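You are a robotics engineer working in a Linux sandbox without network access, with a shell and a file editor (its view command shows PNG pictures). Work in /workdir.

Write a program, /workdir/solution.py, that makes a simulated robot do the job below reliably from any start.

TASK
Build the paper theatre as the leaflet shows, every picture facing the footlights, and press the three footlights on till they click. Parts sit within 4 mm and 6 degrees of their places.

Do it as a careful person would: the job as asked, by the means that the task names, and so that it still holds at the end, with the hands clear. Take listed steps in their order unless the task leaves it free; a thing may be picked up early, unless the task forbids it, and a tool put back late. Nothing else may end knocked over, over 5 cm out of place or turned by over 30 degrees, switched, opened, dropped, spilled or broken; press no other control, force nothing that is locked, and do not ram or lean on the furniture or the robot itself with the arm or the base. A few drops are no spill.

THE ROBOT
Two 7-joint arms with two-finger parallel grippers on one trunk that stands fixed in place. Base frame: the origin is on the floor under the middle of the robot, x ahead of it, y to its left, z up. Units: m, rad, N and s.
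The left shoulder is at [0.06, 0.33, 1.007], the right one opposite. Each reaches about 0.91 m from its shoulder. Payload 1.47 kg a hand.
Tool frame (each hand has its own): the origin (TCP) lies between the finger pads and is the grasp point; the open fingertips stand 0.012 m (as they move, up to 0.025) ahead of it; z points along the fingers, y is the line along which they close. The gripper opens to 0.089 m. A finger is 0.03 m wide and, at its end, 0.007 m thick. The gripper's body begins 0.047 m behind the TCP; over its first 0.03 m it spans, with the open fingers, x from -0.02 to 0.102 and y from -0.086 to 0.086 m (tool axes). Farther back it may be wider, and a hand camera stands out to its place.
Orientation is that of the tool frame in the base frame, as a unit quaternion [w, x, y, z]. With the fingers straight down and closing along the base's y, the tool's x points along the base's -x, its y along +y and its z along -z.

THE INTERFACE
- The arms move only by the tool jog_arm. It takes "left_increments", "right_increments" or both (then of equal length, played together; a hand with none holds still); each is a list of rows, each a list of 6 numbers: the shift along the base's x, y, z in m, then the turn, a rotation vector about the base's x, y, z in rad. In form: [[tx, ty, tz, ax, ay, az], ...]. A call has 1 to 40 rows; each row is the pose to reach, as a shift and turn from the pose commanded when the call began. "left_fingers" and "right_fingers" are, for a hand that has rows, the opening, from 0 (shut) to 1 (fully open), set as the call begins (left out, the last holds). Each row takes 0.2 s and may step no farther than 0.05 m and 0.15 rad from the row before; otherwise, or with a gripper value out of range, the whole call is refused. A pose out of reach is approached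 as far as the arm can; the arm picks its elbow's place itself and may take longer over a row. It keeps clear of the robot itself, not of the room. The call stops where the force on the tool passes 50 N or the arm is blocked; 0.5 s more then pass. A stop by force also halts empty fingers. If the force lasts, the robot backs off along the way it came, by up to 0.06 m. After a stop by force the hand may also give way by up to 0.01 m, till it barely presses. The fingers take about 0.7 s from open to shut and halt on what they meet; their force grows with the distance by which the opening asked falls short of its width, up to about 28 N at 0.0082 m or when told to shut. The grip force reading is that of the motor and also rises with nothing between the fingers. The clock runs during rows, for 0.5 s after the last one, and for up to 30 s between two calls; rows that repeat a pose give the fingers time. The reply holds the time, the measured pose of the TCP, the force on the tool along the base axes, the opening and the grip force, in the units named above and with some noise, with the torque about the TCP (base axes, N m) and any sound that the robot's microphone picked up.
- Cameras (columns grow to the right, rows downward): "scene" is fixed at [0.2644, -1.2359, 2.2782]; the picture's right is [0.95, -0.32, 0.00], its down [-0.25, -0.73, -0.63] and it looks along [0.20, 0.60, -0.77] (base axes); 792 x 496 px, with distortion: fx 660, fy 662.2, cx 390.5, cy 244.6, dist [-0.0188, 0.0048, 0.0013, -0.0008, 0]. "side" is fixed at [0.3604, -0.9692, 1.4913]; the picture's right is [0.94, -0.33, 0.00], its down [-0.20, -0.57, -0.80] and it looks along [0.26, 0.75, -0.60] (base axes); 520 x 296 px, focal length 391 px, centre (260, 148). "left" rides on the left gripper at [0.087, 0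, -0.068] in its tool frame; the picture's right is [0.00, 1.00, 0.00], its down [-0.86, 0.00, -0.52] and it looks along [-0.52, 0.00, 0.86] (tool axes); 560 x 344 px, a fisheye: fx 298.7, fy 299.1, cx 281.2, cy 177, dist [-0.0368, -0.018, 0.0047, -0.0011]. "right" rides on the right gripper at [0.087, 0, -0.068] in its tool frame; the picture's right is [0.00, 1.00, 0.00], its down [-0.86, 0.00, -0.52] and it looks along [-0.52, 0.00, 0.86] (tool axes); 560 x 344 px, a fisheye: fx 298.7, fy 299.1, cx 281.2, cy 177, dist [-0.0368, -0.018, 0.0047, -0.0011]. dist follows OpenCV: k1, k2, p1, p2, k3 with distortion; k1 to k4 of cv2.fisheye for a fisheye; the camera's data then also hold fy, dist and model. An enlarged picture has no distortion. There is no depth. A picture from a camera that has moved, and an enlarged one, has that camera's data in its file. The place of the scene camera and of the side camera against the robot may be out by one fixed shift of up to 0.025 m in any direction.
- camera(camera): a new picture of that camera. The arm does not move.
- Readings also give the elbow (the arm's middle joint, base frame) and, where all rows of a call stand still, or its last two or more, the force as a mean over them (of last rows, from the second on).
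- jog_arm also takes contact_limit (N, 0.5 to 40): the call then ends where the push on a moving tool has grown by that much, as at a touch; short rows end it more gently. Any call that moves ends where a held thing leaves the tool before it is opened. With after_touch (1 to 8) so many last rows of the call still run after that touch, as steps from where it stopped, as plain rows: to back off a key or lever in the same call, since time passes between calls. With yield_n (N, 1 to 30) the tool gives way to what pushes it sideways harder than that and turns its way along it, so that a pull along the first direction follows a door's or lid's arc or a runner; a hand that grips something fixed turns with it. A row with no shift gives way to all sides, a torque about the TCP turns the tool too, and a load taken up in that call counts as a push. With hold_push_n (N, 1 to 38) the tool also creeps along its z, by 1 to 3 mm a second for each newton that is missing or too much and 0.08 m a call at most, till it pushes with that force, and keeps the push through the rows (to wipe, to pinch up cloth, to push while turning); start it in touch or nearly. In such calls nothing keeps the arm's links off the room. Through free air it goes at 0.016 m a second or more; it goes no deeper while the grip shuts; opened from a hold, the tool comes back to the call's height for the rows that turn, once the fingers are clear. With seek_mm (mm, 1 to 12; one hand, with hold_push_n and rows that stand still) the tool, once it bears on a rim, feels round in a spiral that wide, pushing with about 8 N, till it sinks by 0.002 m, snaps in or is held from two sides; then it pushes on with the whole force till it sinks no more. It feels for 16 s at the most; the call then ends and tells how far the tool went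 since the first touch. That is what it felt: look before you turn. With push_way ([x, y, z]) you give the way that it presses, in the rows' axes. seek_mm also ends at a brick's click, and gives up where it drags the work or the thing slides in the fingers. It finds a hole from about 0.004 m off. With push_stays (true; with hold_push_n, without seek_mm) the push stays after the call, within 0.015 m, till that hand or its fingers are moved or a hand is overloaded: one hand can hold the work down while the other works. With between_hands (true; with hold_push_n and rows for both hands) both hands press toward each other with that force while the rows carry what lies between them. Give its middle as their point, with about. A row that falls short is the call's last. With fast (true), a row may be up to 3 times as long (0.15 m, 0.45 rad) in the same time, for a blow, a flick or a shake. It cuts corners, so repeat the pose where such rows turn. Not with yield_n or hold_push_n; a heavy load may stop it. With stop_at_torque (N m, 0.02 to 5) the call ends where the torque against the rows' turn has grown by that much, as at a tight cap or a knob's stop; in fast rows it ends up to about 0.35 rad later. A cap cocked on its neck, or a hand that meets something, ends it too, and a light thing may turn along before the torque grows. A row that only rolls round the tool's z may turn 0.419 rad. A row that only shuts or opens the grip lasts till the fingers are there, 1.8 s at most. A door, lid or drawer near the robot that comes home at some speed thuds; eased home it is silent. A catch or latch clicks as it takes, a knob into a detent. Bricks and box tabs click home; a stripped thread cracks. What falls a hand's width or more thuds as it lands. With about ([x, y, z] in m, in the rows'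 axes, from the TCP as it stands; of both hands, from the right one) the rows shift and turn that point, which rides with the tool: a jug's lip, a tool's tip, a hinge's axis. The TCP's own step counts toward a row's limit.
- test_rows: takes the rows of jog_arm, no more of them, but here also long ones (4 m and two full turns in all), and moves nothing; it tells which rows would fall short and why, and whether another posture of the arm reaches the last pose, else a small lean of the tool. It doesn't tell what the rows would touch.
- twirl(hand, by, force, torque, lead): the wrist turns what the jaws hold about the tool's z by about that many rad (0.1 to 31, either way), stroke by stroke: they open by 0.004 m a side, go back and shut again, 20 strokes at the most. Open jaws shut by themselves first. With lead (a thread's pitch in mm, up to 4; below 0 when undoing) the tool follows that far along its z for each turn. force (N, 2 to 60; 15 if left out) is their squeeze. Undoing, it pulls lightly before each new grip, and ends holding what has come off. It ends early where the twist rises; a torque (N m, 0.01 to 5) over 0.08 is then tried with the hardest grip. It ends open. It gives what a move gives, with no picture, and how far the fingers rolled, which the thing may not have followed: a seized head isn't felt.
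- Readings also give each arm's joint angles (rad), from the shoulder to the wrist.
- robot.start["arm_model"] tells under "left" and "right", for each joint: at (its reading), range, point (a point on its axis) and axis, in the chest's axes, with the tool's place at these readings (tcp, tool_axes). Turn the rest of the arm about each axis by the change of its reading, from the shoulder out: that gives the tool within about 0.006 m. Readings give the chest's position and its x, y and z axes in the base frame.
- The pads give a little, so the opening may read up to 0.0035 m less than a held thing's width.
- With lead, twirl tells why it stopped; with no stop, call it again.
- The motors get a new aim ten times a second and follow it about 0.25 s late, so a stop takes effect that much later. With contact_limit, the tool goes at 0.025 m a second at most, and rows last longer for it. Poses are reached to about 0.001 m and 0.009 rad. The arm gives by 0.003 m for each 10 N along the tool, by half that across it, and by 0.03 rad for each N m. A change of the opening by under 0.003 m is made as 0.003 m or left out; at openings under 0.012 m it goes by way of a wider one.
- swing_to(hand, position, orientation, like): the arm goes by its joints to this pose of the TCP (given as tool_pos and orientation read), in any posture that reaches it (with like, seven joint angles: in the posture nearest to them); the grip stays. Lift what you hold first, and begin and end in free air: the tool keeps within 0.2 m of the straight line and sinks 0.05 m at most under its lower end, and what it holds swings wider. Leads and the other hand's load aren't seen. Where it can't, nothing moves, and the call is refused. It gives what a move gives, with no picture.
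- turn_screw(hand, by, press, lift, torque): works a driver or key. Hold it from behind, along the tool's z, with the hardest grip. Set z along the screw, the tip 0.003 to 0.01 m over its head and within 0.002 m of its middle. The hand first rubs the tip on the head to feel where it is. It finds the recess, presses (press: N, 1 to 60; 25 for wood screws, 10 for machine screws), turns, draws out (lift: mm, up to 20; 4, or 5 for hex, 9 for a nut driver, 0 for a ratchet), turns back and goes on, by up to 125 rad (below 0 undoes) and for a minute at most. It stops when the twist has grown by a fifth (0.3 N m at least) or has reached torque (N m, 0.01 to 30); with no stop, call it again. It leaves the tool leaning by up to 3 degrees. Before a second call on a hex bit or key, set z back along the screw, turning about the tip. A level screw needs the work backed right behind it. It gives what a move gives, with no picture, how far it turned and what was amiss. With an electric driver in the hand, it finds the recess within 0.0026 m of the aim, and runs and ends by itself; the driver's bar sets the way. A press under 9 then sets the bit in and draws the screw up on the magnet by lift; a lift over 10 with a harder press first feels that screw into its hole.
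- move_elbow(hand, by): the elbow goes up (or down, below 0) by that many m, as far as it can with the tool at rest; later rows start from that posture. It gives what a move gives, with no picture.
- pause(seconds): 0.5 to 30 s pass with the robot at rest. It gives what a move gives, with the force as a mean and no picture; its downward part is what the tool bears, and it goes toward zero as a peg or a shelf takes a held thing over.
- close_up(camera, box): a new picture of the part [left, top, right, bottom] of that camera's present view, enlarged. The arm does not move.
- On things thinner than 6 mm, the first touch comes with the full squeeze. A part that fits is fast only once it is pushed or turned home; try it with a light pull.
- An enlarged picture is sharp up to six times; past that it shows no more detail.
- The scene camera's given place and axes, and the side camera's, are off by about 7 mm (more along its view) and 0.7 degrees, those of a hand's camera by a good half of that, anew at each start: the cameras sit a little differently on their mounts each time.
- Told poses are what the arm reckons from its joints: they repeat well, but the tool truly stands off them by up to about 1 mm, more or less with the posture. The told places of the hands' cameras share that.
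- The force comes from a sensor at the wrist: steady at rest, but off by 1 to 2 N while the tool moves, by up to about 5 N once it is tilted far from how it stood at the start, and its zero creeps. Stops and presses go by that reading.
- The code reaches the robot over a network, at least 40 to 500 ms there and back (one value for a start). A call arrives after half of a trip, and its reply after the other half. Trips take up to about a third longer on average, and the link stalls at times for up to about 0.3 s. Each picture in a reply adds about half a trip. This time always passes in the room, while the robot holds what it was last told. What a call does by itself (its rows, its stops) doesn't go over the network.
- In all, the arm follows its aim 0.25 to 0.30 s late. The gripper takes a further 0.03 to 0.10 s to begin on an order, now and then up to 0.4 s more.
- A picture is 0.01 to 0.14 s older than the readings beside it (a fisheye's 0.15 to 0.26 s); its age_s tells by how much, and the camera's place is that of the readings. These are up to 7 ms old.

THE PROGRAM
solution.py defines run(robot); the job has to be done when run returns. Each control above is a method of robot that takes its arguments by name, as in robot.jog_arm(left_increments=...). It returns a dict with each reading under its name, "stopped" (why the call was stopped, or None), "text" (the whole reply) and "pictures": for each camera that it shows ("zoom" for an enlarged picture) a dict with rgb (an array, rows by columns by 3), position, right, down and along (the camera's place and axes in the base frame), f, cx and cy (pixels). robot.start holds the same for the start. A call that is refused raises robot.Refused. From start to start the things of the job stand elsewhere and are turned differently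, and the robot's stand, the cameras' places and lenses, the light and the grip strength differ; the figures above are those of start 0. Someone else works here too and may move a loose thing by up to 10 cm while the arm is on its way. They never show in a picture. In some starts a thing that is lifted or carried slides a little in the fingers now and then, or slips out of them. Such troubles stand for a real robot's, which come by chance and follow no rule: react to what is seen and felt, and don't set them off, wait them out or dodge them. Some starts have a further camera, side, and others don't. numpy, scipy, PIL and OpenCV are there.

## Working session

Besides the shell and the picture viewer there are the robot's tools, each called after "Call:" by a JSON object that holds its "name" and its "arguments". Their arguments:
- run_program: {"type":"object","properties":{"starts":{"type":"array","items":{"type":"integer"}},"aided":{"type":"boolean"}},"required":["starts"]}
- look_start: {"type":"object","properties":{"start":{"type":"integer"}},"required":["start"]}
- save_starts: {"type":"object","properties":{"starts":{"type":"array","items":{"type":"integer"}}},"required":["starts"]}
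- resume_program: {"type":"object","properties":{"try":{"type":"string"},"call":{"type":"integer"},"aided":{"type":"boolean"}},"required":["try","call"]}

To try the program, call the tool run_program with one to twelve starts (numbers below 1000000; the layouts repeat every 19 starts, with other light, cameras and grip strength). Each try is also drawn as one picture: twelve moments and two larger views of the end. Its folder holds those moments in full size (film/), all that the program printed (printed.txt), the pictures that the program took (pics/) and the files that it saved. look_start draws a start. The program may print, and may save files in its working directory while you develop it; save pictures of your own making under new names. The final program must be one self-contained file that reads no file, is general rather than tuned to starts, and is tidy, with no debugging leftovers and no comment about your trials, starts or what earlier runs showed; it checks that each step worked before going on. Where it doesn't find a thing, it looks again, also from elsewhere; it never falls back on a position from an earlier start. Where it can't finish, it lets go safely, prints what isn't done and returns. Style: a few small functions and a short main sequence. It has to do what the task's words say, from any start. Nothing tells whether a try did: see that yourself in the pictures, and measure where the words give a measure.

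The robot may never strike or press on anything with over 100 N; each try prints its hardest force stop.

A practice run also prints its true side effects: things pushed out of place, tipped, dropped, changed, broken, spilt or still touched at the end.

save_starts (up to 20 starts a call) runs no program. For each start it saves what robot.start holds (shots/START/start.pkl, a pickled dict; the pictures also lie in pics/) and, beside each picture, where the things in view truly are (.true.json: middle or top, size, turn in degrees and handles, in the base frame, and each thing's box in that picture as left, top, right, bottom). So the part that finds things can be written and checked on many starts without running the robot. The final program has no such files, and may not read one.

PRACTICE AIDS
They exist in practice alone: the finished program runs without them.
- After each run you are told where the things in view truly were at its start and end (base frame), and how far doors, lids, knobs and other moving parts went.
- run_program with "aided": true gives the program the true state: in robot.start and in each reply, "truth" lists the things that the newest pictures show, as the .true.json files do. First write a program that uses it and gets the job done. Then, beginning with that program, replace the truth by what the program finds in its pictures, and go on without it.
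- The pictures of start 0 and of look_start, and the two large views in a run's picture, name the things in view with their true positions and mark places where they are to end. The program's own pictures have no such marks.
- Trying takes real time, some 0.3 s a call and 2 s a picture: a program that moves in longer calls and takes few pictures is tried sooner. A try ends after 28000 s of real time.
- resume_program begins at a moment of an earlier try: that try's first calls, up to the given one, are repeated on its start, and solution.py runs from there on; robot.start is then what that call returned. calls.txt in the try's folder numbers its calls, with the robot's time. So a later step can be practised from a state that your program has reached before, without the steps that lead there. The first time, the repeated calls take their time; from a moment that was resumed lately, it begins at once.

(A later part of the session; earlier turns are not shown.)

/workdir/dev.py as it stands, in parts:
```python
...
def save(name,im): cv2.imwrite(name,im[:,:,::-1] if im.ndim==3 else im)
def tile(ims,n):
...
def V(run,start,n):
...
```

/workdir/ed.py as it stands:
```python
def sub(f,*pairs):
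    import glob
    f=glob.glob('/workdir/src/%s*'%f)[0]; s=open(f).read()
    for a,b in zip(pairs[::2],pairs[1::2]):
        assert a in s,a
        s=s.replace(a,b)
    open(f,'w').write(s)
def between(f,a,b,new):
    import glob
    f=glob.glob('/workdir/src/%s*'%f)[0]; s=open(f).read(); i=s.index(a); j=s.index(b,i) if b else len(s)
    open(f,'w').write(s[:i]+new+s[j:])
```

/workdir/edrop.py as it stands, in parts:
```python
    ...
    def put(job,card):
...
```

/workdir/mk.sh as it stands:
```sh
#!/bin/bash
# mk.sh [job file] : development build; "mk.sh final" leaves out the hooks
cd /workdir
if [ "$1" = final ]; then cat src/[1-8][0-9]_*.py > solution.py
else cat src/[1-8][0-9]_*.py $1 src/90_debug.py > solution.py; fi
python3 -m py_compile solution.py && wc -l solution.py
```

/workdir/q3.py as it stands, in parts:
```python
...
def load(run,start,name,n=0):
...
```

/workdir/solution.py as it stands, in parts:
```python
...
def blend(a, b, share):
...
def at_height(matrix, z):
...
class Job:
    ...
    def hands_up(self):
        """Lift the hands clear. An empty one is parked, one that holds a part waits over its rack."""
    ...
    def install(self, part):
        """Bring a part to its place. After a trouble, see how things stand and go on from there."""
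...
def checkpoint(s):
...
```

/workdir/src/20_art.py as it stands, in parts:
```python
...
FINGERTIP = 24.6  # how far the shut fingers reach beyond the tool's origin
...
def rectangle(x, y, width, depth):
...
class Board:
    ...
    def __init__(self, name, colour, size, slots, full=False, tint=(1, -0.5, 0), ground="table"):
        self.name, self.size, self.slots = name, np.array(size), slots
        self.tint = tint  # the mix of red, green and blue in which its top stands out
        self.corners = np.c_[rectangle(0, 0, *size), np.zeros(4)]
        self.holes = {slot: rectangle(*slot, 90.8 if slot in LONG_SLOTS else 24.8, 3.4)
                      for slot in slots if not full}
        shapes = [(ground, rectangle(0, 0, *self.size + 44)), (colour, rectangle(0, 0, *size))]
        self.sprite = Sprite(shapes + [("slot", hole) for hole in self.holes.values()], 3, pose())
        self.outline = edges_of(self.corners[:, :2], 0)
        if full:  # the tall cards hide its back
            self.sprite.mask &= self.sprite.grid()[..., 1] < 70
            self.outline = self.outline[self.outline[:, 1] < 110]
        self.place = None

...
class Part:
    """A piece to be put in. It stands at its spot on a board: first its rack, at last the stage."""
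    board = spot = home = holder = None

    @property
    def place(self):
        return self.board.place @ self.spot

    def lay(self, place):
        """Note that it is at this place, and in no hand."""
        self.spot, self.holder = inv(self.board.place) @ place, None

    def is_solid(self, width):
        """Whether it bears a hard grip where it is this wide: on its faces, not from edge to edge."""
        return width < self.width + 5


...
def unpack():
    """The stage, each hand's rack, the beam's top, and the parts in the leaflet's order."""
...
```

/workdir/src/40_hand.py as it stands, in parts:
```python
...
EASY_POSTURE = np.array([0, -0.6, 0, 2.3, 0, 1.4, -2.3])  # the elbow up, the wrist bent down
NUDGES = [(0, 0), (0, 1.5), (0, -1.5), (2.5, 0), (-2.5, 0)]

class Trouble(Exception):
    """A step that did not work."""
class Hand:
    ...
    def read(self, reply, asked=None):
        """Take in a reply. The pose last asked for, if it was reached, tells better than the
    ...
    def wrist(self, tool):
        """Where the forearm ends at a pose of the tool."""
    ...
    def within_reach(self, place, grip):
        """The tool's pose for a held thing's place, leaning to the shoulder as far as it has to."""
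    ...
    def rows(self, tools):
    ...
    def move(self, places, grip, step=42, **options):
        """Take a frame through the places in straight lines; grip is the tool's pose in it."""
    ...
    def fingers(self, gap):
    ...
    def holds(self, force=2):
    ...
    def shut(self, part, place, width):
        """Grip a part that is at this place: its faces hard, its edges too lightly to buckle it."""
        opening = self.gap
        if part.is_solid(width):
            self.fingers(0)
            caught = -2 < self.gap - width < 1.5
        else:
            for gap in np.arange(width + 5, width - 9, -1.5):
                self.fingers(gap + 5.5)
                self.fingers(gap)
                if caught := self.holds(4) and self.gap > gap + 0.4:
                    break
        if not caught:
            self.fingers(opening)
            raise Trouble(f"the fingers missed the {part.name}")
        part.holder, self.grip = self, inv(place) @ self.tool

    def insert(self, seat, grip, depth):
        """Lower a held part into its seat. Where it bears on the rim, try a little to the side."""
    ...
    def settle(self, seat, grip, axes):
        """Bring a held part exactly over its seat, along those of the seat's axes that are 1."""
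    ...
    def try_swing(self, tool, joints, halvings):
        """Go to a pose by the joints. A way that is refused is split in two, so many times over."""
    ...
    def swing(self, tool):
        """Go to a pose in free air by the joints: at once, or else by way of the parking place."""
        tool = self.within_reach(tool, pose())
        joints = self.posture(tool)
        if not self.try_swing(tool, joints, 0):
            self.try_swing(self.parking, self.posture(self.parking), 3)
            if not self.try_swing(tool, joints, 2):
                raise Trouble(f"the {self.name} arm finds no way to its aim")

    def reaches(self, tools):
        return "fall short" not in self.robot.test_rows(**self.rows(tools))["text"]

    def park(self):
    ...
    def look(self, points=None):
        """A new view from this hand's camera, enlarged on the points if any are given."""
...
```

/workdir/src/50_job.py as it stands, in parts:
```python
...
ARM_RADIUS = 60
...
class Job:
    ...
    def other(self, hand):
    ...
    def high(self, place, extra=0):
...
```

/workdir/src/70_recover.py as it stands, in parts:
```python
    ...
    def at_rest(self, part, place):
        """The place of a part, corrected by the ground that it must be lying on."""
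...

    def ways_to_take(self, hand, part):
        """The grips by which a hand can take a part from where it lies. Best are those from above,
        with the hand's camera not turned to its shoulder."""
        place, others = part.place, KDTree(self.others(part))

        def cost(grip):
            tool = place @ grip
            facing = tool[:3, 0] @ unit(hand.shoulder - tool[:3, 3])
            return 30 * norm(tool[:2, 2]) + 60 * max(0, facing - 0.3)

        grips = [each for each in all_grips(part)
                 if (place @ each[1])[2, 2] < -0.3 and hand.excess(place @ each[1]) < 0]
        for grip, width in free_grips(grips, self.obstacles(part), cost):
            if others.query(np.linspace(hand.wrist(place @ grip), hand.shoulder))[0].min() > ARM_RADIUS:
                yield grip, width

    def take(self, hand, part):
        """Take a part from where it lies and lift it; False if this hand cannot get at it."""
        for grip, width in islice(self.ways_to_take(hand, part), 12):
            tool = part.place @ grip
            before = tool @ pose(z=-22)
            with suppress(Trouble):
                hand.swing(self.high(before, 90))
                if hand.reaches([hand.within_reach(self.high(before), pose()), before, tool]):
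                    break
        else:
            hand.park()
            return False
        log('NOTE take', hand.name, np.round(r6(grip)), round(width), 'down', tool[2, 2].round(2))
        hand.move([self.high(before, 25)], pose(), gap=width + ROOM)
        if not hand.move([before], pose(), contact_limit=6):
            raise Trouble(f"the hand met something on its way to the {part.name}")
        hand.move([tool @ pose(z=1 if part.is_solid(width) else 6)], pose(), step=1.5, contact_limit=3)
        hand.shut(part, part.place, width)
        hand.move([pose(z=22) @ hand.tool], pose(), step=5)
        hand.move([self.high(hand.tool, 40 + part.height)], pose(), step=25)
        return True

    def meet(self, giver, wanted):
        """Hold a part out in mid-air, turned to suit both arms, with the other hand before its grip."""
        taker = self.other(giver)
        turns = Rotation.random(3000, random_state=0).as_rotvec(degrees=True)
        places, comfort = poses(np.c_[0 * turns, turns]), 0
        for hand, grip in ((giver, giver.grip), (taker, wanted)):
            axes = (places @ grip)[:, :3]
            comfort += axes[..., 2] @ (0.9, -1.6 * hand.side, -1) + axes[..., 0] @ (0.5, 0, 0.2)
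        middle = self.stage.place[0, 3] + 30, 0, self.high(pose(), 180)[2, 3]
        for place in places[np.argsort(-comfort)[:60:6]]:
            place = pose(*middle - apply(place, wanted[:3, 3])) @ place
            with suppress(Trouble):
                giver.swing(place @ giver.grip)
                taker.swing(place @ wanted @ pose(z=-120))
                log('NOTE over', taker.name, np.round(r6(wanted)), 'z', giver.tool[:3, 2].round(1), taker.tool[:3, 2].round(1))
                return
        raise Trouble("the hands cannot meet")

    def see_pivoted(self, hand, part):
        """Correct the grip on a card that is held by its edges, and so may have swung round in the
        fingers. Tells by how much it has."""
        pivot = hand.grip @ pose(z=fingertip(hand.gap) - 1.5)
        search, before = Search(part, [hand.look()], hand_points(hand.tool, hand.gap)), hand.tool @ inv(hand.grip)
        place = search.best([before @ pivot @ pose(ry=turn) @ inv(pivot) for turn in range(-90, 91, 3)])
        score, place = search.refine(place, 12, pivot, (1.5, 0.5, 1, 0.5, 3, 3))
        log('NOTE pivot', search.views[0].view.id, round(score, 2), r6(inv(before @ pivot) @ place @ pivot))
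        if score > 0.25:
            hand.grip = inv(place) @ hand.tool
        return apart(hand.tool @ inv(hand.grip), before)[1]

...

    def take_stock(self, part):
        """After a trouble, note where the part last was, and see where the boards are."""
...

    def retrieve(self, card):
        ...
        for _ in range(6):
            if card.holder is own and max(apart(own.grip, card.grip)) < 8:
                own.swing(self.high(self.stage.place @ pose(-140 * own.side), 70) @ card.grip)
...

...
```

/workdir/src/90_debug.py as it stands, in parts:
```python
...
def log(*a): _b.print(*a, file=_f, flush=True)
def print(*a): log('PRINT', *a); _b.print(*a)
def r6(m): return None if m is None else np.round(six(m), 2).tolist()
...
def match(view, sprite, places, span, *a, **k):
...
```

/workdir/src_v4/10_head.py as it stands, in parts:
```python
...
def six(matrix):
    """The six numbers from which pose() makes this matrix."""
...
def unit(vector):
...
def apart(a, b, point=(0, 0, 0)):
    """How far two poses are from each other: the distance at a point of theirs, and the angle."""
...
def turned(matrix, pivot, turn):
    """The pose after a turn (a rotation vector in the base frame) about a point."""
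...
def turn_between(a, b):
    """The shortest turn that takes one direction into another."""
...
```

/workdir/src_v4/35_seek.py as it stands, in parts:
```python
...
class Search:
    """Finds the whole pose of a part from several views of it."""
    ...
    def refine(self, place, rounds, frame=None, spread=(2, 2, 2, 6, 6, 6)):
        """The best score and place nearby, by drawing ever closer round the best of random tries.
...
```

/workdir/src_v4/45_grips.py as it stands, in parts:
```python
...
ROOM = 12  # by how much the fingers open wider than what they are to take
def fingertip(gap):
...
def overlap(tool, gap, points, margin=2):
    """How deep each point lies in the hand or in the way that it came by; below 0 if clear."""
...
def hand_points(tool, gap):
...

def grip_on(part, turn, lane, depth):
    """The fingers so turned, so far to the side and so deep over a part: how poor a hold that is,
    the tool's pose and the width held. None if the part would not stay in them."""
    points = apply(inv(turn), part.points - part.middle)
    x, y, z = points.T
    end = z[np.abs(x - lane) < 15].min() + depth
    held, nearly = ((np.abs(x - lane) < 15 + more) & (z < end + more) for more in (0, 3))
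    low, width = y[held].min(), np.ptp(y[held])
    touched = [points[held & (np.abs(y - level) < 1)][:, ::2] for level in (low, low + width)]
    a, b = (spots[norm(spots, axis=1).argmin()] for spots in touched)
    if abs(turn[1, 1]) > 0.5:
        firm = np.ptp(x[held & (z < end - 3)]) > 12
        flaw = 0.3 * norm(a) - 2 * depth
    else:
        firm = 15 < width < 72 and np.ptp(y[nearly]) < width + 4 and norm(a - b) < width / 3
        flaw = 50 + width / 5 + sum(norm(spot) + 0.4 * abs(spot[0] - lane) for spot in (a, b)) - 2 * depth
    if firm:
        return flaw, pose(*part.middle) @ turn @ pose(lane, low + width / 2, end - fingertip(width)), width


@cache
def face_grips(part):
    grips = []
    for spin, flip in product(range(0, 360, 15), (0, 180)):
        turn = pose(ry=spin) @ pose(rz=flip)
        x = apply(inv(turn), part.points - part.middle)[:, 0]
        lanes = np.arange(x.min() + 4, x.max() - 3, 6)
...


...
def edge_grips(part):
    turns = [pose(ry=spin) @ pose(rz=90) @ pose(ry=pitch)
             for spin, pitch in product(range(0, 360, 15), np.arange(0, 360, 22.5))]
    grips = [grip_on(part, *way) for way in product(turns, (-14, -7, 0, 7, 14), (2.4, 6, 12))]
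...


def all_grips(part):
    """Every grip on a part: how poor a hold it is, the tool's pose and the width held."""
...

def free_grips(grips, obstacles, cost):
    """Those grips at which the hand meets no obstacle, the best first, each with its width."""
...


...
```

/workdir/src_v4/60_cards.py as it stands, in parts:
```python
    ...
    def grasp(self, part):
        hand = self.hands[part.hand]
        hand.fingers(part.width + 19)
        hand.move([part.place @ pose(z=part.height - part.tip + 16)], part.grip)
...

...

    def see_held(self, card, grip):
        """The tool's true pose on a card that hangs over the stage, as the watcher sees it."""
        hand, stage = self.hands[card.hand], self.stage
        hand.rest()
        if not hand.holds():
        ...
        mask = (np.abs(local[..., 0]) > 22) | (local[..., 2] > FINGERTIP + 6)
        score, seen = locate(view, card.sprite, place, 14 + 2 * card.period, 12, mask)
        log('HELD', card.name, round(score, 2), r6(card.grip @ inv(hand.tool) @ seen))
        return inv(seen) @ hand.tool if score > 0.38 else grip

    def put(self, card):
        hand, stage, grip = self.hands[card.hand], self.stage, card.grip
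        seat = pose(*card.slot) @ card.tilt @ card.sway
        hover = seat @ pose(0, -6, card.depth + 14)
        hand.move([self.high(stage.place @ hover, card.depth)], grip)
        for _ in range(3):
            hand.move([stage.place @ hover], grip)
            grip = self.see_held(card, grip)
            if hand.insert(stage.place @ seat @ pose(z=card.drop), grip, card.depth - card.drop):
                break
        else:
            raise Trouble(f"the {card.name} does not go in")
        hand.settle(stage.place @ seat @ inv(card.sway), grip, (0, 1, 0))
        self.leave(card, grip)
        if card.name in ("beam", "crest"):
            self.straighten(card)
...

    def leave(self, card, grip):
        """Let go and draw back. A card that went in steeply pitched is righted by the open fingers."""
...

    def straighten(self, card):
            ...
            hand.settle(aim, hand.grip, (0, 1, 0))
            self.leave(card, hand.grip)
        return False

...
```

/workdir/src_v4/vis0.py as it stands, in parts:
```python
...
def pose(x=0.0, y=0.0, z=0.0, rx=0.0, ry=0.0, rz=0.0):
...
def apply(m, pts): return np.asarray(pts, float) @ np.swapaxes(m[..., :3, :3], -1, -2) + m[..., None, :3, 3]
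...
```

```bash
cd /workdir; python3 - <<'E'
from ed import *
between('45','def grip_on','@cache\ndef face_grips','''def grip_on(part, turn, lane, depth):
    """The fingers so turned, so far to the side and so deep over a part: how poor a hold that is,
    the tool's pose and the width held. None if the part would not stay in them."""
    points = apply(inv(turn), part.points - part.middle)
    x, y, z = points.T
    end = z[np.abs(x - lane) < 15].min() + depth
    held = (np.abs(x - lane) < 15) & (z < end)
    low, width = y[held].min(), np.ptp(y[held])
    touched = [points[held & (np.abs(y - level) < 1)][:, ::2] for level in (low, low + width)]
    a, b = (spots[norm(spots, axis=1).argmin()] for spots in touched)
    if abs(turn[1, 1]) > 0.5:
        firm = np.ptp(x[held & (z < end - 3)]) > 12
        flaw = 0.3 * norm(a) - 2 * depth
    else:  # edges are held best where they are long and parallel
        along = x * turn[1, 2] - z * turn[1, 0]
        first, length = along[held].min(), np.ptp(along[held])
        beside = [y[(first + k <= along) & (along <= first + length + k)] for k in (-4, 4)]
        taper = np.ptp([width, *[np.ptp(each) if len(each) else 0 for each in beside]])
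        firm = 15 < width < 72 and taper < 9 and norm(a - b) < width / 3
        flaw = 40 + width / 5 + 4 * taper + 300 / (length + 2) - 2 * depth
        flaw += sum(norm(spot) + 0.4 * abs(spot[0] - lane) for spot in (a, b))
    if firm:
        return flaw, pose(*part.middle) @ turn @ pose(lane, low + width / 2, end - fingertip(width)), width


''')
sub('45','np.arange(0, 360, 22.5))]','range(0, 360, 12))]')
sub('40','''NUDGES = [(0, 0), (0, 1.5), (0, -1.5), (2.5, 0), (-2.5, 0)]''','''NUDGES = [(0, 0), (0, 1.5), (0, -1.5), (2.5, 0), (-2.5, 0), (0, 3.5), (0, -3.5)]''',
'''np.arange(width + 5, width - 9, -1.5)''','''np.arange(width + 5, width - 8, -1.5)''',
'''        """Go to a pose in free air by the joints: at once, or else by way of the parking place."""''',
'''        """Go to a pose in free air by the joints: at once, or else by way of the parking place.
        That lies off the table, so a hand that holds a part tries harder to do without it."""''',
'''self.try_swing(tool, joints, 0):''','''self.try_swing(tool, joints, 3 if self.holds() else 0):''')
sub('60','''hand.fingers(part.width + 19)''','''hand.fingers(part.width + max(19, part.height / 4))''',
'''place, 14 + 2 * card.period, 12, mask)''','''place, 22 + 1.6 * card.period, 12, mask)''')
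between('60','    def put(self, card)','        self.leave(card, grip)\n        if card.name in','''    def put(self, card):
        hand, stage = self.hands[card.hand], self.stage
        seat = pose(*card.slot) @ card.tilt @ card.sway
        hover = seat @ pose(0, -6, card.depth + 20)
        hand.grip = card.grip
        hand.move([self.high(stage.place @ hover, card.depth)], hand.grip)
        for last_try in (False, True):
            hand.move([stage.place @ hover], hand.grip)
            self.see_held(card)
            if hand.insert(stage.place @ seat @ pose(z=card.drop), hand.grip, card.depth - card.drop):
                break
            if last_try or not card.well_held():
                raise Trouble(f"the {card.name} does not go in")
        hand.settle(stage.place @ seat @ inv(card.sway), hand.grip, (0, 1, 0))
''')
sub('60','''        self.leave(card, grip)
''','''        self.leave(card)
''','''self.leave(card, hand.grip)''','''self.leave(card)''','''    def leave(self, card, grip):''','''    def leave(self, card):''',
'''        hand, stage = self.hands[card.hand], self.stage
        hand.fingers(card.width + 6)''','''        hand, stage, grip = card.holder, self.stage, card.holder.grip
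        hand.fingers(card.width + 6)''',
'''    def see_held(self, card, grip):
        """The tool's true pose on a card that hangs over the stage, as the watcher sees it."""
        hand, stage = self.hands[card.hand], self.stage
''','''    def see_held(self, card):
        """Correct the grip on a card that hangs over the stage by what the watcher sees."""
        hand, stage, grip = card.holder, self.stage, card.holder.grip
''','''        return inv(seen) @ hand.tool if score > 0.38 else grip
''','''        if score > 0.38:
            hand.grip = inv(seen) @ hand.tool
''')
sub('20','''    def is_solid(self''','''    def well_held(self):
        """Whether it is in its own hand, by about its own grip."""
        return self.holder.name == self.hand and max(apart(self.holder.grip, self.grip)) < 8

    def is_solid(self''','''    board = spot = home = holder = None
''','''    board = spot = home = holder = None
    tried = ()  # the grips by which it was taken up after it had been lost
''')
between('70','    def ways_to_take','    def meet(','''    def ways_to_take(self, hand, part):
        """The grips by which a hand can take a part from where it lies. Best are those from above,
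        with the hand's camera not turned to its shoulder, and on edges not tried before. Where the
        arm is too short, a grip on the faces may lean a little."""
        place, others, grips = part.place, KDTree(self.others(part)), []
        for flaw, grip, width in all_grips(part):
            tool = place @ grip
            excess = max(0, hand.excess(tool))
            if tool[2, 2] < -0.3 and excess <= (40 if width < 5 else 0):
                tool = hand.within_reach(tool @ pose(z=FINGERTIP), pose(z=-FINGERTIP))
                facing = tool[:3, 0] @ unit(hand.shoulder - tool[:3, 3])
                tried = sum(abs(grip[:3, 1] @ each[:3, 1]) > 0.98 for each in part.tried if not part.is_solid(width))
                flaw += 30 * norm(tool[:2, 2]) + 60 * max(0, facing - 0.3) + 20 * tried + excess
                grips.append((flaw, inv(place) @ tool, width))
        for grip, width in free_grips(grips, self.obstacles(part)):
            if others.query(np.linspace(hand.wrist(place @ grip), hand.shoulder))[0].min() > ARM_RADIUS:
                yield grip, width

    def take(self, hand, part):
        """Take a part from where it lies and lift it; False if this hand cannot get at it."""
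        for grip, width in islice(self.ways_to_take(hand, part), 12):
            tool = part.place @ grip
            before = tool @ pose(z=-22)
            with suppress(Trouble):
                hand.swing(self.high(before, 90))
                if hand.reaches([self.high(before), before, tool]):
                    break
        else:
            hand.park()
            return False
        log('NOTE take', hand.name, np.round(r6(grip)), round(width), 'down', tool[2, 2].round(2))
        part.tried += (grip,)
        hand.move([self.high(before, 25)], pose(), gap=width + ROOM)
        if not hand.move([before], pose(), contact_limit=6):
            raise Trouble(f"the hand met something on its way to the {part.name}")
        hand.move([tool @ pose(z=1 if part.is_solid(width) else 6)], pose(), step=1.5, contact_limit=3)
        hand.shut(part, part.place, width)
        hand.move([pose(z=22) @ hand.tool], pose(), step=5)
        hand.move([self.high(hand.tool, 40 + part.height)], pose(), step=25)
        return True

''')
between('70','    def see_pivoted','    def take_stock','''    def see_turned(self, hand, card):
        """Correct the grip on a card that is held by its edges, and so may have turned in the fingers."""
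        pivot = hand.grip @ pose(z=fingertip(hand.gap) - 1.5)
        search = Search(card, [hand.look()], hand_points(hand.tool, hand.gap))
        score, place = search.refine(hand.tool @ inv(hand.grip), 8, pivot, (1.5, 0.5, 0.5, 0.5, 2, 4))
        log('NOTE pivot', search.views[0].view.id, round(score, 2), r6(inv(hand.tool @ inv(hand.grip) @ pivot) @ place @ pivot))
        if score > 0.25:
            hand.grip = inv(place) @ hand.tool

    def hand_over(self, card):
        giver, taker = card.holder, self.other(card.holder)
        if not card.is_solid(giver.gap):
            self.see_turned(giver, card)
        wanted, gap = next_grip(card)
        self.meet(giver, wanted)
        if not giver.holds():
            raise Trouble(f"the {card.name} is no longer in the fingers")
        place = giver.tool @ inv(giver.grip)
        taker.move([place @ wanted @ pose(z=-40)], pose(), gap=gap)
        taker.move([place @ wanted], pose(), step=4, contact_limit=5)
        log('NOTE met', r6(inv(place @ wanted) @ taker.tool)[:3], gap)
        taker.shut(card, place, card.width)
        giver.fingers(giver.gap + ROOM)
        giver.move([giver.tool @ pose(z=-110)], pose(), step=20)
        giver.park()

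''')
sub('70','''if card.holder is own and max(apart(own.grip, card.grip)) < 8:''','''if card.well_held():''')
between('45','def free_grips',None,'''def free_grips(grips, obstacles):
    """Those grips at which the hand meets no obstacle, the best first, each with its width."""
    for _, grip, width in sorted(grips, key=lambda each: each[0]):
        if overlap(grip, width + ROOM, obstacles).max() < 0:
            yield grip, width


def next_grip(card):
    """How the other hand is to take a held card, and how wide it may open. The card's own hand takes
    it as nearly as it can by the card's own grip; the other one takes it from opposite, and leaves
    that grip free if it can."""
    giver = card.holder
    taken, way = hand_points(giver.grip, giver.gap), card.grip[:3, 2]
    if giver.name == card.hand:
        grips, way = face_grips(card), -way
        choices = np.vstack([taken, hand_points(card.grip, card.width + ROOM)]), taken
    else:
        grips, choices = [(-100, card.grip, card.width), *face_grips(card)], [taken]
    grips = [(flaw - 60 * grip[:3, 2] @ way, grip, width) for flaw, grip, width in grips]
    for obstacles in choices:
        for grip, width in free_grips(grips, obstacles):
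            gaps = width + ROOM + np.arange(0, 25, 4)
            return grip, max(gap for gap in gaps if overlap(grip, gap, taken).max() < 0)
    raise Trouble(f"there is no room for both hands on the {card.name}")


''')
sub('40','''        return "fall short" not in self.robot.test_rows(**self.rows(tools))["text"]
''','''        rows = self.rows([self.within_reach(tool, pose()) for tool in tools])
        return "fall short" not in self.robot.test_rows(**rows)["text"]
''','''        part.holder, self.grip = self, inv(place) @ self.tool
''','''        if width < 5:  # the pads turn a card to lie flat between them
            across = self.tool[:3, 1] * np.sign(self.tool[:3, 1] @ place[:3, 1])
            place = turned(place, apply(self.tool, (0, 0, FINGERTIP)), turn_between(place[:3, 1], across))
        part.holder, self.grip = self, inv(place) @ self.tool
''')
E
cat > q4.py <<'E'
from q3 import *
import time
for a in eval(sys.argv[1]):
    job,part,views,t,c=load(*a); part.lay(job.at_rest(part,part.place)); own=job.hands[part.hand]; t0=time.time()
    out=[]
    for k in range(2):
      for h in (own,job.other(own)):
        g=next(job.ways_to_take(h,part),None)
        if g: out.append('%s w%d dn%.2f pitch%d at%s'%('own' if h is own else 'oth',round(g[1]),(part.place@g[0])[2,2],np.degrees(np.arccos(abs(g[0][1,2]))),np.round(apply(g[0],(0,0,24))[::2]))); part.tried+=(g[0],); break
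    print(*a[1:],out,'%ds'%(time.time()-t0),flush=True)
E
export OMP_NUM_THREADS=1 OPENBLAS_NUM_THREADS=1
python3 q4.py "[(53,7,'backdrop'),(53,7,'right pillar'),(53,16,'fox'),(53,6,'deer'),(53,18,'deer'),(53,11,'left pine'),(52,5,'left pine'),(52,10,'left pine')]" & python3 q4.py "[(53,14,'left pillar'),(53,18,'right oak'),(53,2,'hare'),(53,16,'hare'),(53,4,'right pine'),(53,12,'left oak'),(53,8,'fox'),(53,18,'cottage')]"; wait
```

```text
14 left pillar ['own w64 dn-0.99 pitch18 at[ 5. 41.]', 'own w70 dn-0.57 pitch65 at[11. 69.]'] 2s
7 backdrop ['own w3 dn-0.77 pitch81 at[ 49. 122.]', 'own w3 dn-0.77 pitch81 at[ 49. 122.]'] 2s
18 right oak ['own w50 dn-0.95 pitch18 at[ 1. 88.]', 'own w51 dn-0.87 pitch30 at[ 3. 85.]'] 1s
7 right pillar ['own w3 dn-1.00 pitch83 at[ -3. 109.]', 'own w3 dn-1.00 pitch83 at[ -3. 109.]'] 2s
2 hare ['own w34 dn-0.99 pitch5 at[ 2. 16.]', 'own w40 dn-0.99 pitch5 at[-1.  9.]'] 3s
16 fox ['own w56 dn-0.95 pitch17 at[-1. 12.]', 'own w48 dn-0.95 pitch18 at[-2. 19.]'] 3s
6 deer ['own w66 dn-0.96 pitch5 at[-14.  32.]', 'own w50 dn-0.79 pitch29 at[ 2. 15.]'] 2s
16 hare [] 6s
18 deer ['own w50 dn-0.99 pitch5 at[-3.  6.]', 'own w34 dn-0.95 pitch17 at[0. 8.]'] 2s
4 right pine ['own w40 dn-0.90 pitch17 at[ 0. 31.]', 'own w41 dn-0.92 pitch17 at[-0. 38.]'] 2s
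11 left pine ['own w64 dn-0.96 pitch5 at[ 4. 22.]', 'own w64 dn-0.96 pitch5 at[ 4. 22.]'] 3s
5 left pine ['own w53 dn-0.98 pitch17 at[ 7. 43.]', 'own w53 dn-0.98 pitch17 at[ 7. 43.]'] 2s
12 left oak [] 3s
8 fox ['own w45 dn-0.99 pitch5 at[-1. 11.]', 'own w48 dn-0.99 pitch6 at[ 2. 12.]'] 2s
10 left pine ['own w15 dn-0.41 pitch65 at[ 2. 93.]', 'own w15 dn-0.41 pitch65 at[ 2. 93.]'] 4s
18 cottage ['own w57 dn-1.00 pitch5 at[ 0. 30.]', 'own w58 dn-1.00 pitch5 at[-3. 17.]'] 2s
```

```bash
cd /workdir; python3 - <<'E'
from ed import *
sub('45','range(0, 360, 12))]','np.arange(0, 360, 11.25))]')
E
export OMP_NUM_THREADS=1 OPENBLAS_NUM_THREADS=1
python3 q4.py "[(53,16,'fox'),(53,6,'deer'),(53,18,'deer'),(53,11,'left pine'),(52,5,'left pine'),(52,10,'left pine'),(52,1,'deer')]" & python3 q4.py "[(53,14,'left pillar'),(53,18,'right oak'),(53,2,'hare'),(53,16,'hare'),(53,4,'right pine'),(53,12,'left oak'),(53,8,'fox'),(53,18,'cottage')]"; wait
python3 - <<'E'
from q3 import *
job,part,views,t,c=load(53,7,'backdrop'); h=job.hands['left']; print(h.shoulder)
tool=part.place@part.grip; t2=h.within_reach(tool@pose(z=FINGERTIP),pose(z=-FINGERTIP)); print(h.excess(tool),r6(inv(tool)@t2))
o=job.obstacles(part); ov=overlap(inv(part.place)@t2,15,o); print(ov.max(),o[ov.argmax()], KDTree(job.others(part)).query(np.linspace(h.wrist(t2),h.shoulder))[0].min())
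E
```

```text
14 left pillar ['own w61 dn-0.98 pitch22 at[ 6. 38.]', 'own w71 dn-0.55 pitch67 at[11. 69.]'] 2s
16 fox ['own w56 dn-0.98 pitch11 at[ 6. 14.]', 'own w48 dn-0.98 pitch11 at[ 1. 13.]'] 3s
18 right oak ['own w48 dn-0.92 pitch22 at[ 1. 89.]', 'own w48 dn-0.92 pitch22 at[ 1. 89.]'] 1s
6 deer ['own w47 dn-0.86 pitch22 at[ 0. 14.]', 'own w47 dn-0.86 pitch22 at[ 0. 14.]'] 3s
2 hare ['own w35 dn-1.00 pitch0 at[ 3. 22.]', 'own w57 dn-1.00 pitch0 at[ 5. 14.]'] 3s
16 hare [] 6s
4 right pine ['own w40 dn-0.94 pitch11 at[ 0. 38.]', 'own w42 dn-0.98 pitch0 at[-3. 45.]'] 2s
12 left oak [] 3s
[  60.   329.8 1007.1]
42.20767422139909 [-0.34, 3.68, 0.28, 8.59, 0.79, 0.0]
-126.93655399548798 [71.35935686  4.72661687  0.15355042] 229.88721165686752/workdir/q4.py:9: RuntimeWarning: invalid value encountered in arccos
  if g: out.append('%s w%d dn%.2f pitch%d at%s'%('own' if h is own else 'oth',round(g[1]),(part.place@g[0])[2,2],np.degrees(np.arccos(abs(g[0][1,2]))),np.round(apply(g[0],(0,0,24))[::2]))); part.tried+=(g[0],); break
Traceback (most recent call last):
  File "/workdir/q4.py", line 9, in <module>
    if g: out.append('%s w%d dn%.2f pitch%d at%s'%('own' if h is own else 'oth',round(g[1]),(part.place@g[0])[2,2],np.degrees(np.arccos(abs(g[0][1,2]))),np.round(apply(g[0],(0,0,24))[::2]))); part.tried+=(g[0],); break
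                     ~~~~~~~~~~~~~~~~~~~~~~~~~~~~^~~~~~~~~~~~~~~~~~~~~~~~~~~~~~~~~~~~~~~~~~~~~~~~~~~~~~~~~~~~~~~~~~~~~~~~~~~~~~~~~~~~~~~~~~~~~~~~~~~~~~~~~~~~~~~~~~~~~~~~~~~~~~~~~~~~~~~~~~~~
ValueError: cannot convert float NaN to integer
/workdir/q4.py:9: RuntimeWarning: invalid value encountered in arccos
  if g: out.append('%s w%d dn%.2f pitch%d at%s'%('own' if h is own else 'oth',round(g[1]),(part.place@g[0])[2,2],np.degrees(np.arccos(abs(g[0][1,2]))),np.round(apply(g[0],(0,0,24))[::2]))); part.tried+=(g[0],); break
Traceback (most recent call last):
  File "/workdir/q4.py", line 9, in <module>
    if g: out.append('%s w%d dn%.2f pitch%d at%s'%('own' if h is own else 'oth',round(g[1]),(part.place@g[0])[2,2],np.degrees(np.arccos(abs(g[0][1,2]))),np.round(apply(g[0],(0,0,24))[::2]))); part.tried+=(g[0],); break
                     ~~~~~~~~~~~~~~~~~~~~~~~~~~~~^~~~~~~~~~~~~~~~~~~~~~~~~~~~~~~~~~~~~~~~~~~~~~~~~~~~~~~~~~~~~~~~~~~~~~~~~~~~~~~~~~~~~~~~~~~~~~~~~~~~~~~~~~~~~~~~~~~~~~~~~~~~~~~~~~~~~~~~~~~~
ValueError: cannot convert float NaN to integer
```

```bash
cd /workdir; python3 - <<'E'
from ed import *
sub('70','(40 if width < 5 else 0)','(55 if width < 5 else 0)','20 * tried','30 * tried')
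E
awk -v a=481 -v b=493 '/^  #[0-9]+ /{n=substr($1,2)+0} n>=a&&n<=b{print}' runs/053_start8/log.txt | sed 's/ q \[.*\]//; s/, / /g' | cut -c1-170
```

```text
  #481 t948.0 l aim/watch/pick n2 at [327.8 36.5 966.2] e [0.2 0.1 -0.1 0.1 0.0 -0.0] F [-0.1 0.5 0.3] gap 0.0 19.7 
LEAN [np.float64(-0.4999999999999999) np.float64(-0.25)]
  #482 t952.1 r aim/guesses/find/prepare/pick n17 at [499.3 -311.6 1073.4] e [0.1 0.6 -0.2 0.1 -0.4 -0.1] F [0.5 1.1 0.2] gap 88.8 0.0 
  #483 view 100 r guesses/find/prepare/pick (344 560)
   match v100 guesses/find/prepare/pick 0.61 [599.9 -364.8 779.63 0.0 0.0 -90.0] off [0.0 -12.0 0.0 0.0 0.0 0.0]
  #484 t957.0 r aim/find/prepare/pick n17 at [599.7 -404.5 1026.6] e [-0.2 -0.4 0.2 0.1 0.2 0.1] F [0.7 0.9 -0.3] gap 88.8 0.2 
  #485 view 101 r find/prepare/pick (560 560)
   match v101 find/prepare/pick 0.59 [608.9 -349.8 779.63 0.0 0.0 -90.0] off [-15.0 9.0 0.0 0.0 0.0 0.0]
   fit v101 beam from [608.9 -349.8 779.63 0.0 0.0 -90.0] moved None
  #486 t959.2 r aim/guesses/find/prepare/pick n5 at [611.6 -348.5 1098.3] e [-0.3 -0.0 -0.1 -0.1 -0.0 -0.3] F [0.8 0.3 -0.3] gap 88.8 0.1 
  #487 view 102 r guesses/find/prepare/pick (344 560)
   match v102 guesses/find/prepare/pick 0.56 [608.9 -364.8 779.63 0.0 0.0 -90.0] off [0.0 -3.0 0.0 0.0 0.0 0.0]
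  #488 t961.7 r aim/find/prepare/pick n5 at [609.0 -403.9 1026.4] e [0.1 0.2 -0.0 -0.1 0.1 -0.1] F [0.6 0.9 0.4] gap 88.8 0.0 
  #489 view 103 r find/prepare/pick (560 560)
   match v103 find/prepare/pick 0.59 [608.9 -349.8 779.63 0.0 0.0 -90.0] off [-15.0 0.0 0.0 0.0 0.0 0.0]
   fit v103 beam from [608.9 -349.8 779.63 0.0 0.0 -90.0] moved [14.72 1.66 0.0 0.0 0.0 0.01]
  #490 t964.6 r pick n9 at [610.6 -364.7 953.9] e [0.0 -0.2 -0.1 -0.1 -0.1 -0.2] F [0.6 0.4 -0.1] gap 59.9 0.1 
  #491 view 104 r still_there/pick (560 560)
   fit v104 beam from [610.56 -364.52 779.63 0.0 0.0 -89.99] moved [-0.61 0.31 0.0 0.0 0.0 -0.01]
  #492 t966.2 r fingers/grasp/pick n2 at [610.7 -364.5 954.0] e [0.1 0.1 0.1 0.1 -0.1 -0.1] F [0.7 0.3 -0.3] gap 34.8 0.0 
  #493 t967.9 r grasp/pick n5 at [610.7 -363.9 819.8] e [-0.2 0.0 -0.4 0.1 0.1 -0.2] F [0.6 0.8 0.1] gap 34.8 0.1 
```

```bash
cd /workdir; awk -v a=494 -v b=503 '/^  #[0-9]+ /{n=substr($1,2)+0} n>=a&&n<=b{print}' runs/053_start8/log.txt | sed 's/ q \[.*\]//; s/, / /g' | cut -c1-150 | grep -v "view\|swing"; python3 - <<'E'
from dev import *
ims=[]
for n in (100,103,104):
    im=V(53,8,n).picture['rgb']; s=420/im.shape[1]; ims.append(cv2.resize(im,None,fx=s,fy=s,interpolation=cv2.INTER_AREA))
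save('v/a.png',tile(ims,3))
E
grep -h "match v.*prepare" runs/053_*/log.txt runs/046_*/log.txt | awk '{print substr($3,1,4),$4,$(NF-5),$(NF-4)}' | tr '\n' ';'
```

```text
  #494 t970.1 r grasp/pick n2 at [610.8 -364.2 789.2] e [-0.1 -0.3 -0.0 0.1 0.1 -0.2] F [0.5 0.8 0.2] gap 34.8 0.1 
GRIP beam [0.25 -0.11 -0.03 -0.08 0.08 -0.16]
  #495 t971.6 r fingers/shut/grasp/pick n2 at [610.8 -364.3 789.3] e [-0.0 -0.3 0.1 0.1 0.1 -0.1] F [0.3 0.7 0.1] gap 0.0 20.0 
  #496 t972.9 r fingers/shut/grasp/pick n2 at [610.5 -363.4 789.2] e [-0.3 0.7 -0.0 0.0 0.0 -0.1] F [0.4 0.3 0.0] gap 34.8 0.1 
PRINT Trouble with the beam: the fingers missed the beam
  #497 t977.1 r hands_up/take_stock n17 at [610.9 -363.3 1069.7] e [0.4 0.1 0.3 -0.0 -0.2 -0.0] F [0.9 0.5 -0.2] gap 34.8 0.1 
  #498 t979.6 l hands_up/take_stock n9 at [327.6 36.8 1069.5] e [-0.2 0.3 0.1 -0.0 0.0 0.0] F [0.0 0.7 0.1] gap 0.0 20.7 
  #501 t987.4 r aim/guesses/find/take_stock n9 at [464.8 -311.7 1053.5] e [0.6 0.5 -0.1 0.2 -0.0 -0.1] F [0.6 0.6 0.2] gap 88.8 0.1 
   match v105 guesses/find/take_stock 0.93 [573.9 -364.82 759.63 0.0 0.0 -90.0] off [0.0 -3.0 0.0 0.0 0.0 0.0]
  #503 t992.5 r aim/find/take_stock n17 at [573.8 -404.5 1006.5] e [-0.1 -0.4 0.1 -0.4 0.1 0.0] F [1.0 0.3 0.2] gap 88.8 0.1 
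gues 0.59 [0.0, -9.0,;find 0.59 [-14.78, 6.52,;gues 0.65 [3.0, -9.0,;find 0.62 [-3.0, 9.0,;gues 0.62 [3.0, -9.0,;find 0.59 [-3.0, 9.0,;gues 0.57 [3.0, -9.0,;find 0.59 [-17.78, 6.62,;gues 0.62 [9.89, -8.01,;find 0.61 [8.79, 6.31,;gues 0.59 [8.95, 0.94,;find 0.61 [9.1, -2.68,;gues 0.63 [-2.04, -9.26,;find 0.61 [17.78, 6.62,;gues 0.60 [3.0, -9.0,;find 0.59 [-18.0, 9.0,;gues 0.56 [9.0, 0.0,;find 0.60 [-24.0, 0.0,;gues 0.62 [-0.94, -8.95,;find 0.58 [0.0, 9.0,;gues 0.61 [0.0, -12.0,;find 0.59 [-15.0, 9.0,;gues 0.56 [0.0, -3.0,;find 0.59 [-15.0, 0.0,;gues 0.63 [3.0, -9.0,;find 0.59 [-3.0, 6.0,;gues 0.64 [0.0, -9.0,;find 0.59 [-15.0, 9.0,;gues 0.58 [0.0, 0.0,;find 0.59 [-15.0, 0.0,;gues 0.61 [3.0, -9.0,;find 0.60 [-3.0, 9.0,;gues 0.58 [3.0, -9.0,;find 0.57 [-15.2, 5.47,;gues 0.57 [3.92, -8.64,;find 0.53 [14.78, 6.52,;gues 0.56 [8.95, 0.94,;find 0.53 [-9.0, -3.0,;gues 0.65 [0.0, -9.0,;find 0.60 [-15.0, 9.0,;gues 0.63 [-0.94, -8.95,;find 0.63 [-15.0, 9.0,;
```

View /workdir/v/a.png

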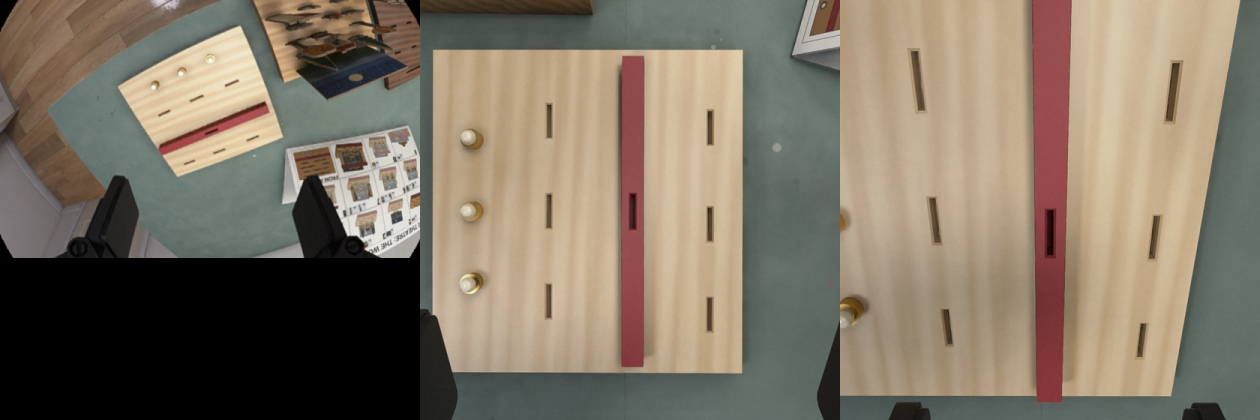

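```bash
cd /workdir; python3 - <<'E'
from ed import *
sub('20','''        shapes = [(ground, rectangle(0, 0, *self.size + 44)), (colour, rectangle(0, 0, *size))]
''','''        border = 44 if ground == "table" else 16
        shapes = [(ground, rectangle(0, 0, *self.size + border)), (colour, rectangle(0, 0, *size))]
''')
E
python3 - <<'E'
from cases import *
beam=unpack()[2]
for f in sorted(glob.glob('runs/053_*/log.txt')+glob.glob('runs/046_*/log.txt')):
    run=int(f[5:8]); s=int(f.split('start')[1].split('/')[0]); L=open(f).read().split('\n'); ids=[]; out=[]
    for l in L:
        m=re.match(r'   match v(\d+) (guesses/)?find/prepare',l)
        if m: ids.append((int(m[1]),bool(m[2])))
        m=re.match(r'   fit v(\d+) beam from (\[.*\]) moved (\[.*\])',l)
        if m and ids:
            true=pose(*eval(m[2]))@pose(*eval(m[3]))
            for n,g in ids[:2]:
                sc,p=match(V(run,s,n),beam.sprite,[pose(*true[:3,3]+(7,4,0),rz=t) for t in range(-132,-47,6)] if g else [true@pose(4,2,rz=t+1) for t in range(-8,9,2)],220 if g else 50)
                out.append('%.2f %s'%(sc,np.round(six(inv(true)@p)[[0,1,5]]).astype(int)))
            print(s,*out,end=' | '); break
E
```

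```text
31 0.64 [-1 -8  0] 0.80 [-2 -1  1] | 33 0.62 [ -1 -11   1] 0.75 [-2 -1  1] | 34 0.62 [ -1 -11   0] 0.79 [-2 -1  1] | 35 0.56 [ -1 -11  -2] 0.76 [ 1 -1  1] | 37 0.58 [-3 -8 -1] 0.67 [ 1 -1 -1] | 40 0.63 [-1 -8  1] 0.74 [-2 -1 -1] | 44 0.64 [ 1 -8  1] 0.79 [ 1 -1  1] | 11 0.59 [-1 -8  2] 0.76 [ 1 -1  1] | 12 0.63 [ -1 -11   0] 0.77 [-2 -1  1] | 15 0.62 [ -1 -11   0] 0.74 [-2 -1  1] | 17 0.55 [-1 -8  3] 0.78 [-2 -1  1] | 18 0.57 [ 0 -8 -2] 0.72 [ 1 -1  1] | 2 0.61 [-1 -8  1] 0.77 [-2 -1  1] | 6 0.62 [ -2 -11   0] 0.73 [ 1 -1 -1] | 8 0.63 [ -1 -11   0] 0.74 [-2 -1  1] | 
```

```bash
cd /workdir; cat > edrop.py <<'E'
import random
TRIES=4
_put0=Job.put
def build(job):
    rng=random.Random(int(job.stage.place[0,3]*1000)); k=rng.randrange(5); todo=set()
    def put(job,card):
        if card not in todo: return _put0(job,card)
        todo.remove(card); hand=job.hands[card.hand]
        a=hand.tool@inv(card.grip); b=at_height(job.stage.place@pose(*card.slot),a[2,3])
        p=blend(a,b,rng.uniform(0.05,0.8))@pose(rx=rng.uniform(-4,4),ry=rng.uniform(-10,10))
        if rng.random()<0.6: p=pose(z=-rng.uniform(0,30))@a@pose(rng.uniform(-4,4),rng.choice([-1,1])*rng.uniform(4,8),rx=rng.uniform(-2,2),ry=rng.uniform(-6,6))
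        hand.move([p],card.grip); hand.fingers(card.width+12)
        log('NOTE drop',_calls[0],np.round(apply(inv(job.stage.place),p[:3,3]))); checkpoint(job)
        raise Trouble('dropped')
    Job.put=put
    for i,card in enumerate(job.parts[:16]):
        if card.board is job.stage: continue
        if i%5==k: todo.add(card)
        elif card.name!='beam' and rng.random()<0.12:
            s=min(18,0.7*(card.height-card.tip)); card.spot=card.spot@pose(z=s); log('NOTE slide next',s)
        try: job.install(card)
        except Trouble as t:
            log('NOTE GAVE UP',t); job.hands_up()
            for h in job.hands.values():
                if h.holds(): h.park(); h.fingers(80); card.spot=pose(z=-700)
            if 'pillar' in card.name or card.name=='beam': break
    job.hands_up()
    raise Trouble('end of the drop experiment')
E
./mk.sh edrop.py; python3 - <<'E'
from q3 import *
import ast
job,part,views,t,c=load(53,8,'fox'); h=job.hands['left']; part.lay(job.at_rest(part,part.place))
g,w=next(job.ways_to_take(h,part)); part.holder=h; h.grip=g; h.gap=w
a,gap=next_grip(part); print(r6(a),gap,part.well_held())
part.holder=job.hands['right']; part.holder.grip=a; part.holder.gap=3; a,gap=next_grip(part); print(r6(a),gap)
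for p in job.parts[:16]:
    h=job.hands[p.hand]; p.holder=h; h.gap=p.width; h.grip=pose(z=min(18,0.7*(p.height-p.tip)))@p.grip; out=[]
    for k in range(5):
        if p.well_held(): break
        try: a,gap=next_grip(p)
        except Trouble as e: out.append('X'); break
        p.holder=job.other(p.holder); p.holder.grip=a; p.holder.gap=p.width; out.append(int(gap))
    print(p.name,out,end='; ')
E
python3 -m pyflakes solution.py 2>&1 | head; grep -n "grip" src/60_cards.py | sed -n 8,40p
```

```text
1742 solution.py
[-7.46, 0.0, -25.06, -23.49, -0.0, 178.46] 39.00000000000001 False
[-0.27, 0.0, 53.23, 179.32, -0.0, 15.69] 39
backdrop [39, 39]; cottage [39, 39]; left pine [39, 39]; right pine [39, 39]; deer [39, 39]; right oak [38, 39]; left oak [38, 39]; fox [39, 39]; left fern [39, 39]; right fern [39, 39]; toadstool [39, 39]; hare [39, 39]; left pillar [38, 39]; right pillar [38, 39]; beam [52, 52]; crest [39, 39]; 
python3.13: No module named pyflakes
68:        """Correct the grip on a card that hangs over the stage by what the watcher sees."""
69:        hand, stage, grip = card.holder, self.stage, card.holder.grip
77:        place = hand.tool @ inv(grip)
79:        local = apply(inv(grip), card.sprite.grid())
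82:        log('HELD', card.name, round(score, 2), r6(card.grip @ inv(hand.tool) @ seen))
84:            hand.grip = inv(seen) @ hand.tool
90:        hand.grip = card.grip
91:        hand.move([self.high(stage.place @ hover, card.depth)], hand.grip)
93:            hand.move([stage.place @ hover], hand.grip)
95:            if hand.insert(stage.place @ seat @ pose(z=card.drop), hand.grip, card.depth - card.drop):
99:        hand.settle(stage.place @ seat @ inv(card.sway), hand.grip, (0, 1, 0))
107:        hand, stage, grip = card.holder, self.stage, card.holder.grip
109:        card.lay(hand.tool @ inv(grip))
114:        place = hand.tool @ inv(grip)
115:        hand.move([place @ pose(z=card.height - card.tip + 14)], grip, step=12)
118:        hand.move([self.high(place @ pose(y=-6), extra), self.high(aside, extra)], grip)
132:            hand.move([card.place @ pose(z=60)], card.grip)
134:            hand.move([aim], hand.grip, step=2)
135:            hand.settle(aim, hand.grip, (0, 1, 0))
169:        if apart(hand.tool, light.place @ light.grip)[1] > 15:
171:            hand.move([self.high(light.place)], light.grip)
172:        hand.move([light.place @ pose(z=45)], light.grip, gap=60)
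179:    def press(self, light, seat, grip):
183:        hand.move([seat @ pose(z=12), seat @ pose(z=7.5)], grip, step=3)
184:        hand.settle(seat, grip, (1, 1, 0))
186:        log('OVER', r6(inv(seat) @ hand.tool @ inv(grip))[:3])
189:            hand.move([seat @ place for place in (pose(z=z), deep, deep, pose(z=-1))], grip, step=3)
190:            log('PUSHED', r6(inv(seat) @ hand.tool @ inv(grip))[:3], "snap" in hand.reply["text"])
193:            hand.move([seat @ pose(z=2)], grip, step=2)
198:            hand.move([seat @ pose(z=2)], grip)
207:        hand.move([place @ pose(0, -2, 26)], hand.grip, step=10)
212:        hand.move([*way, home @ pose(z=24), home @ pose(z=8)], hand.grip, step=20)
213:        hand.move([home], hand.grip, step=3, contact_limit=3)
```

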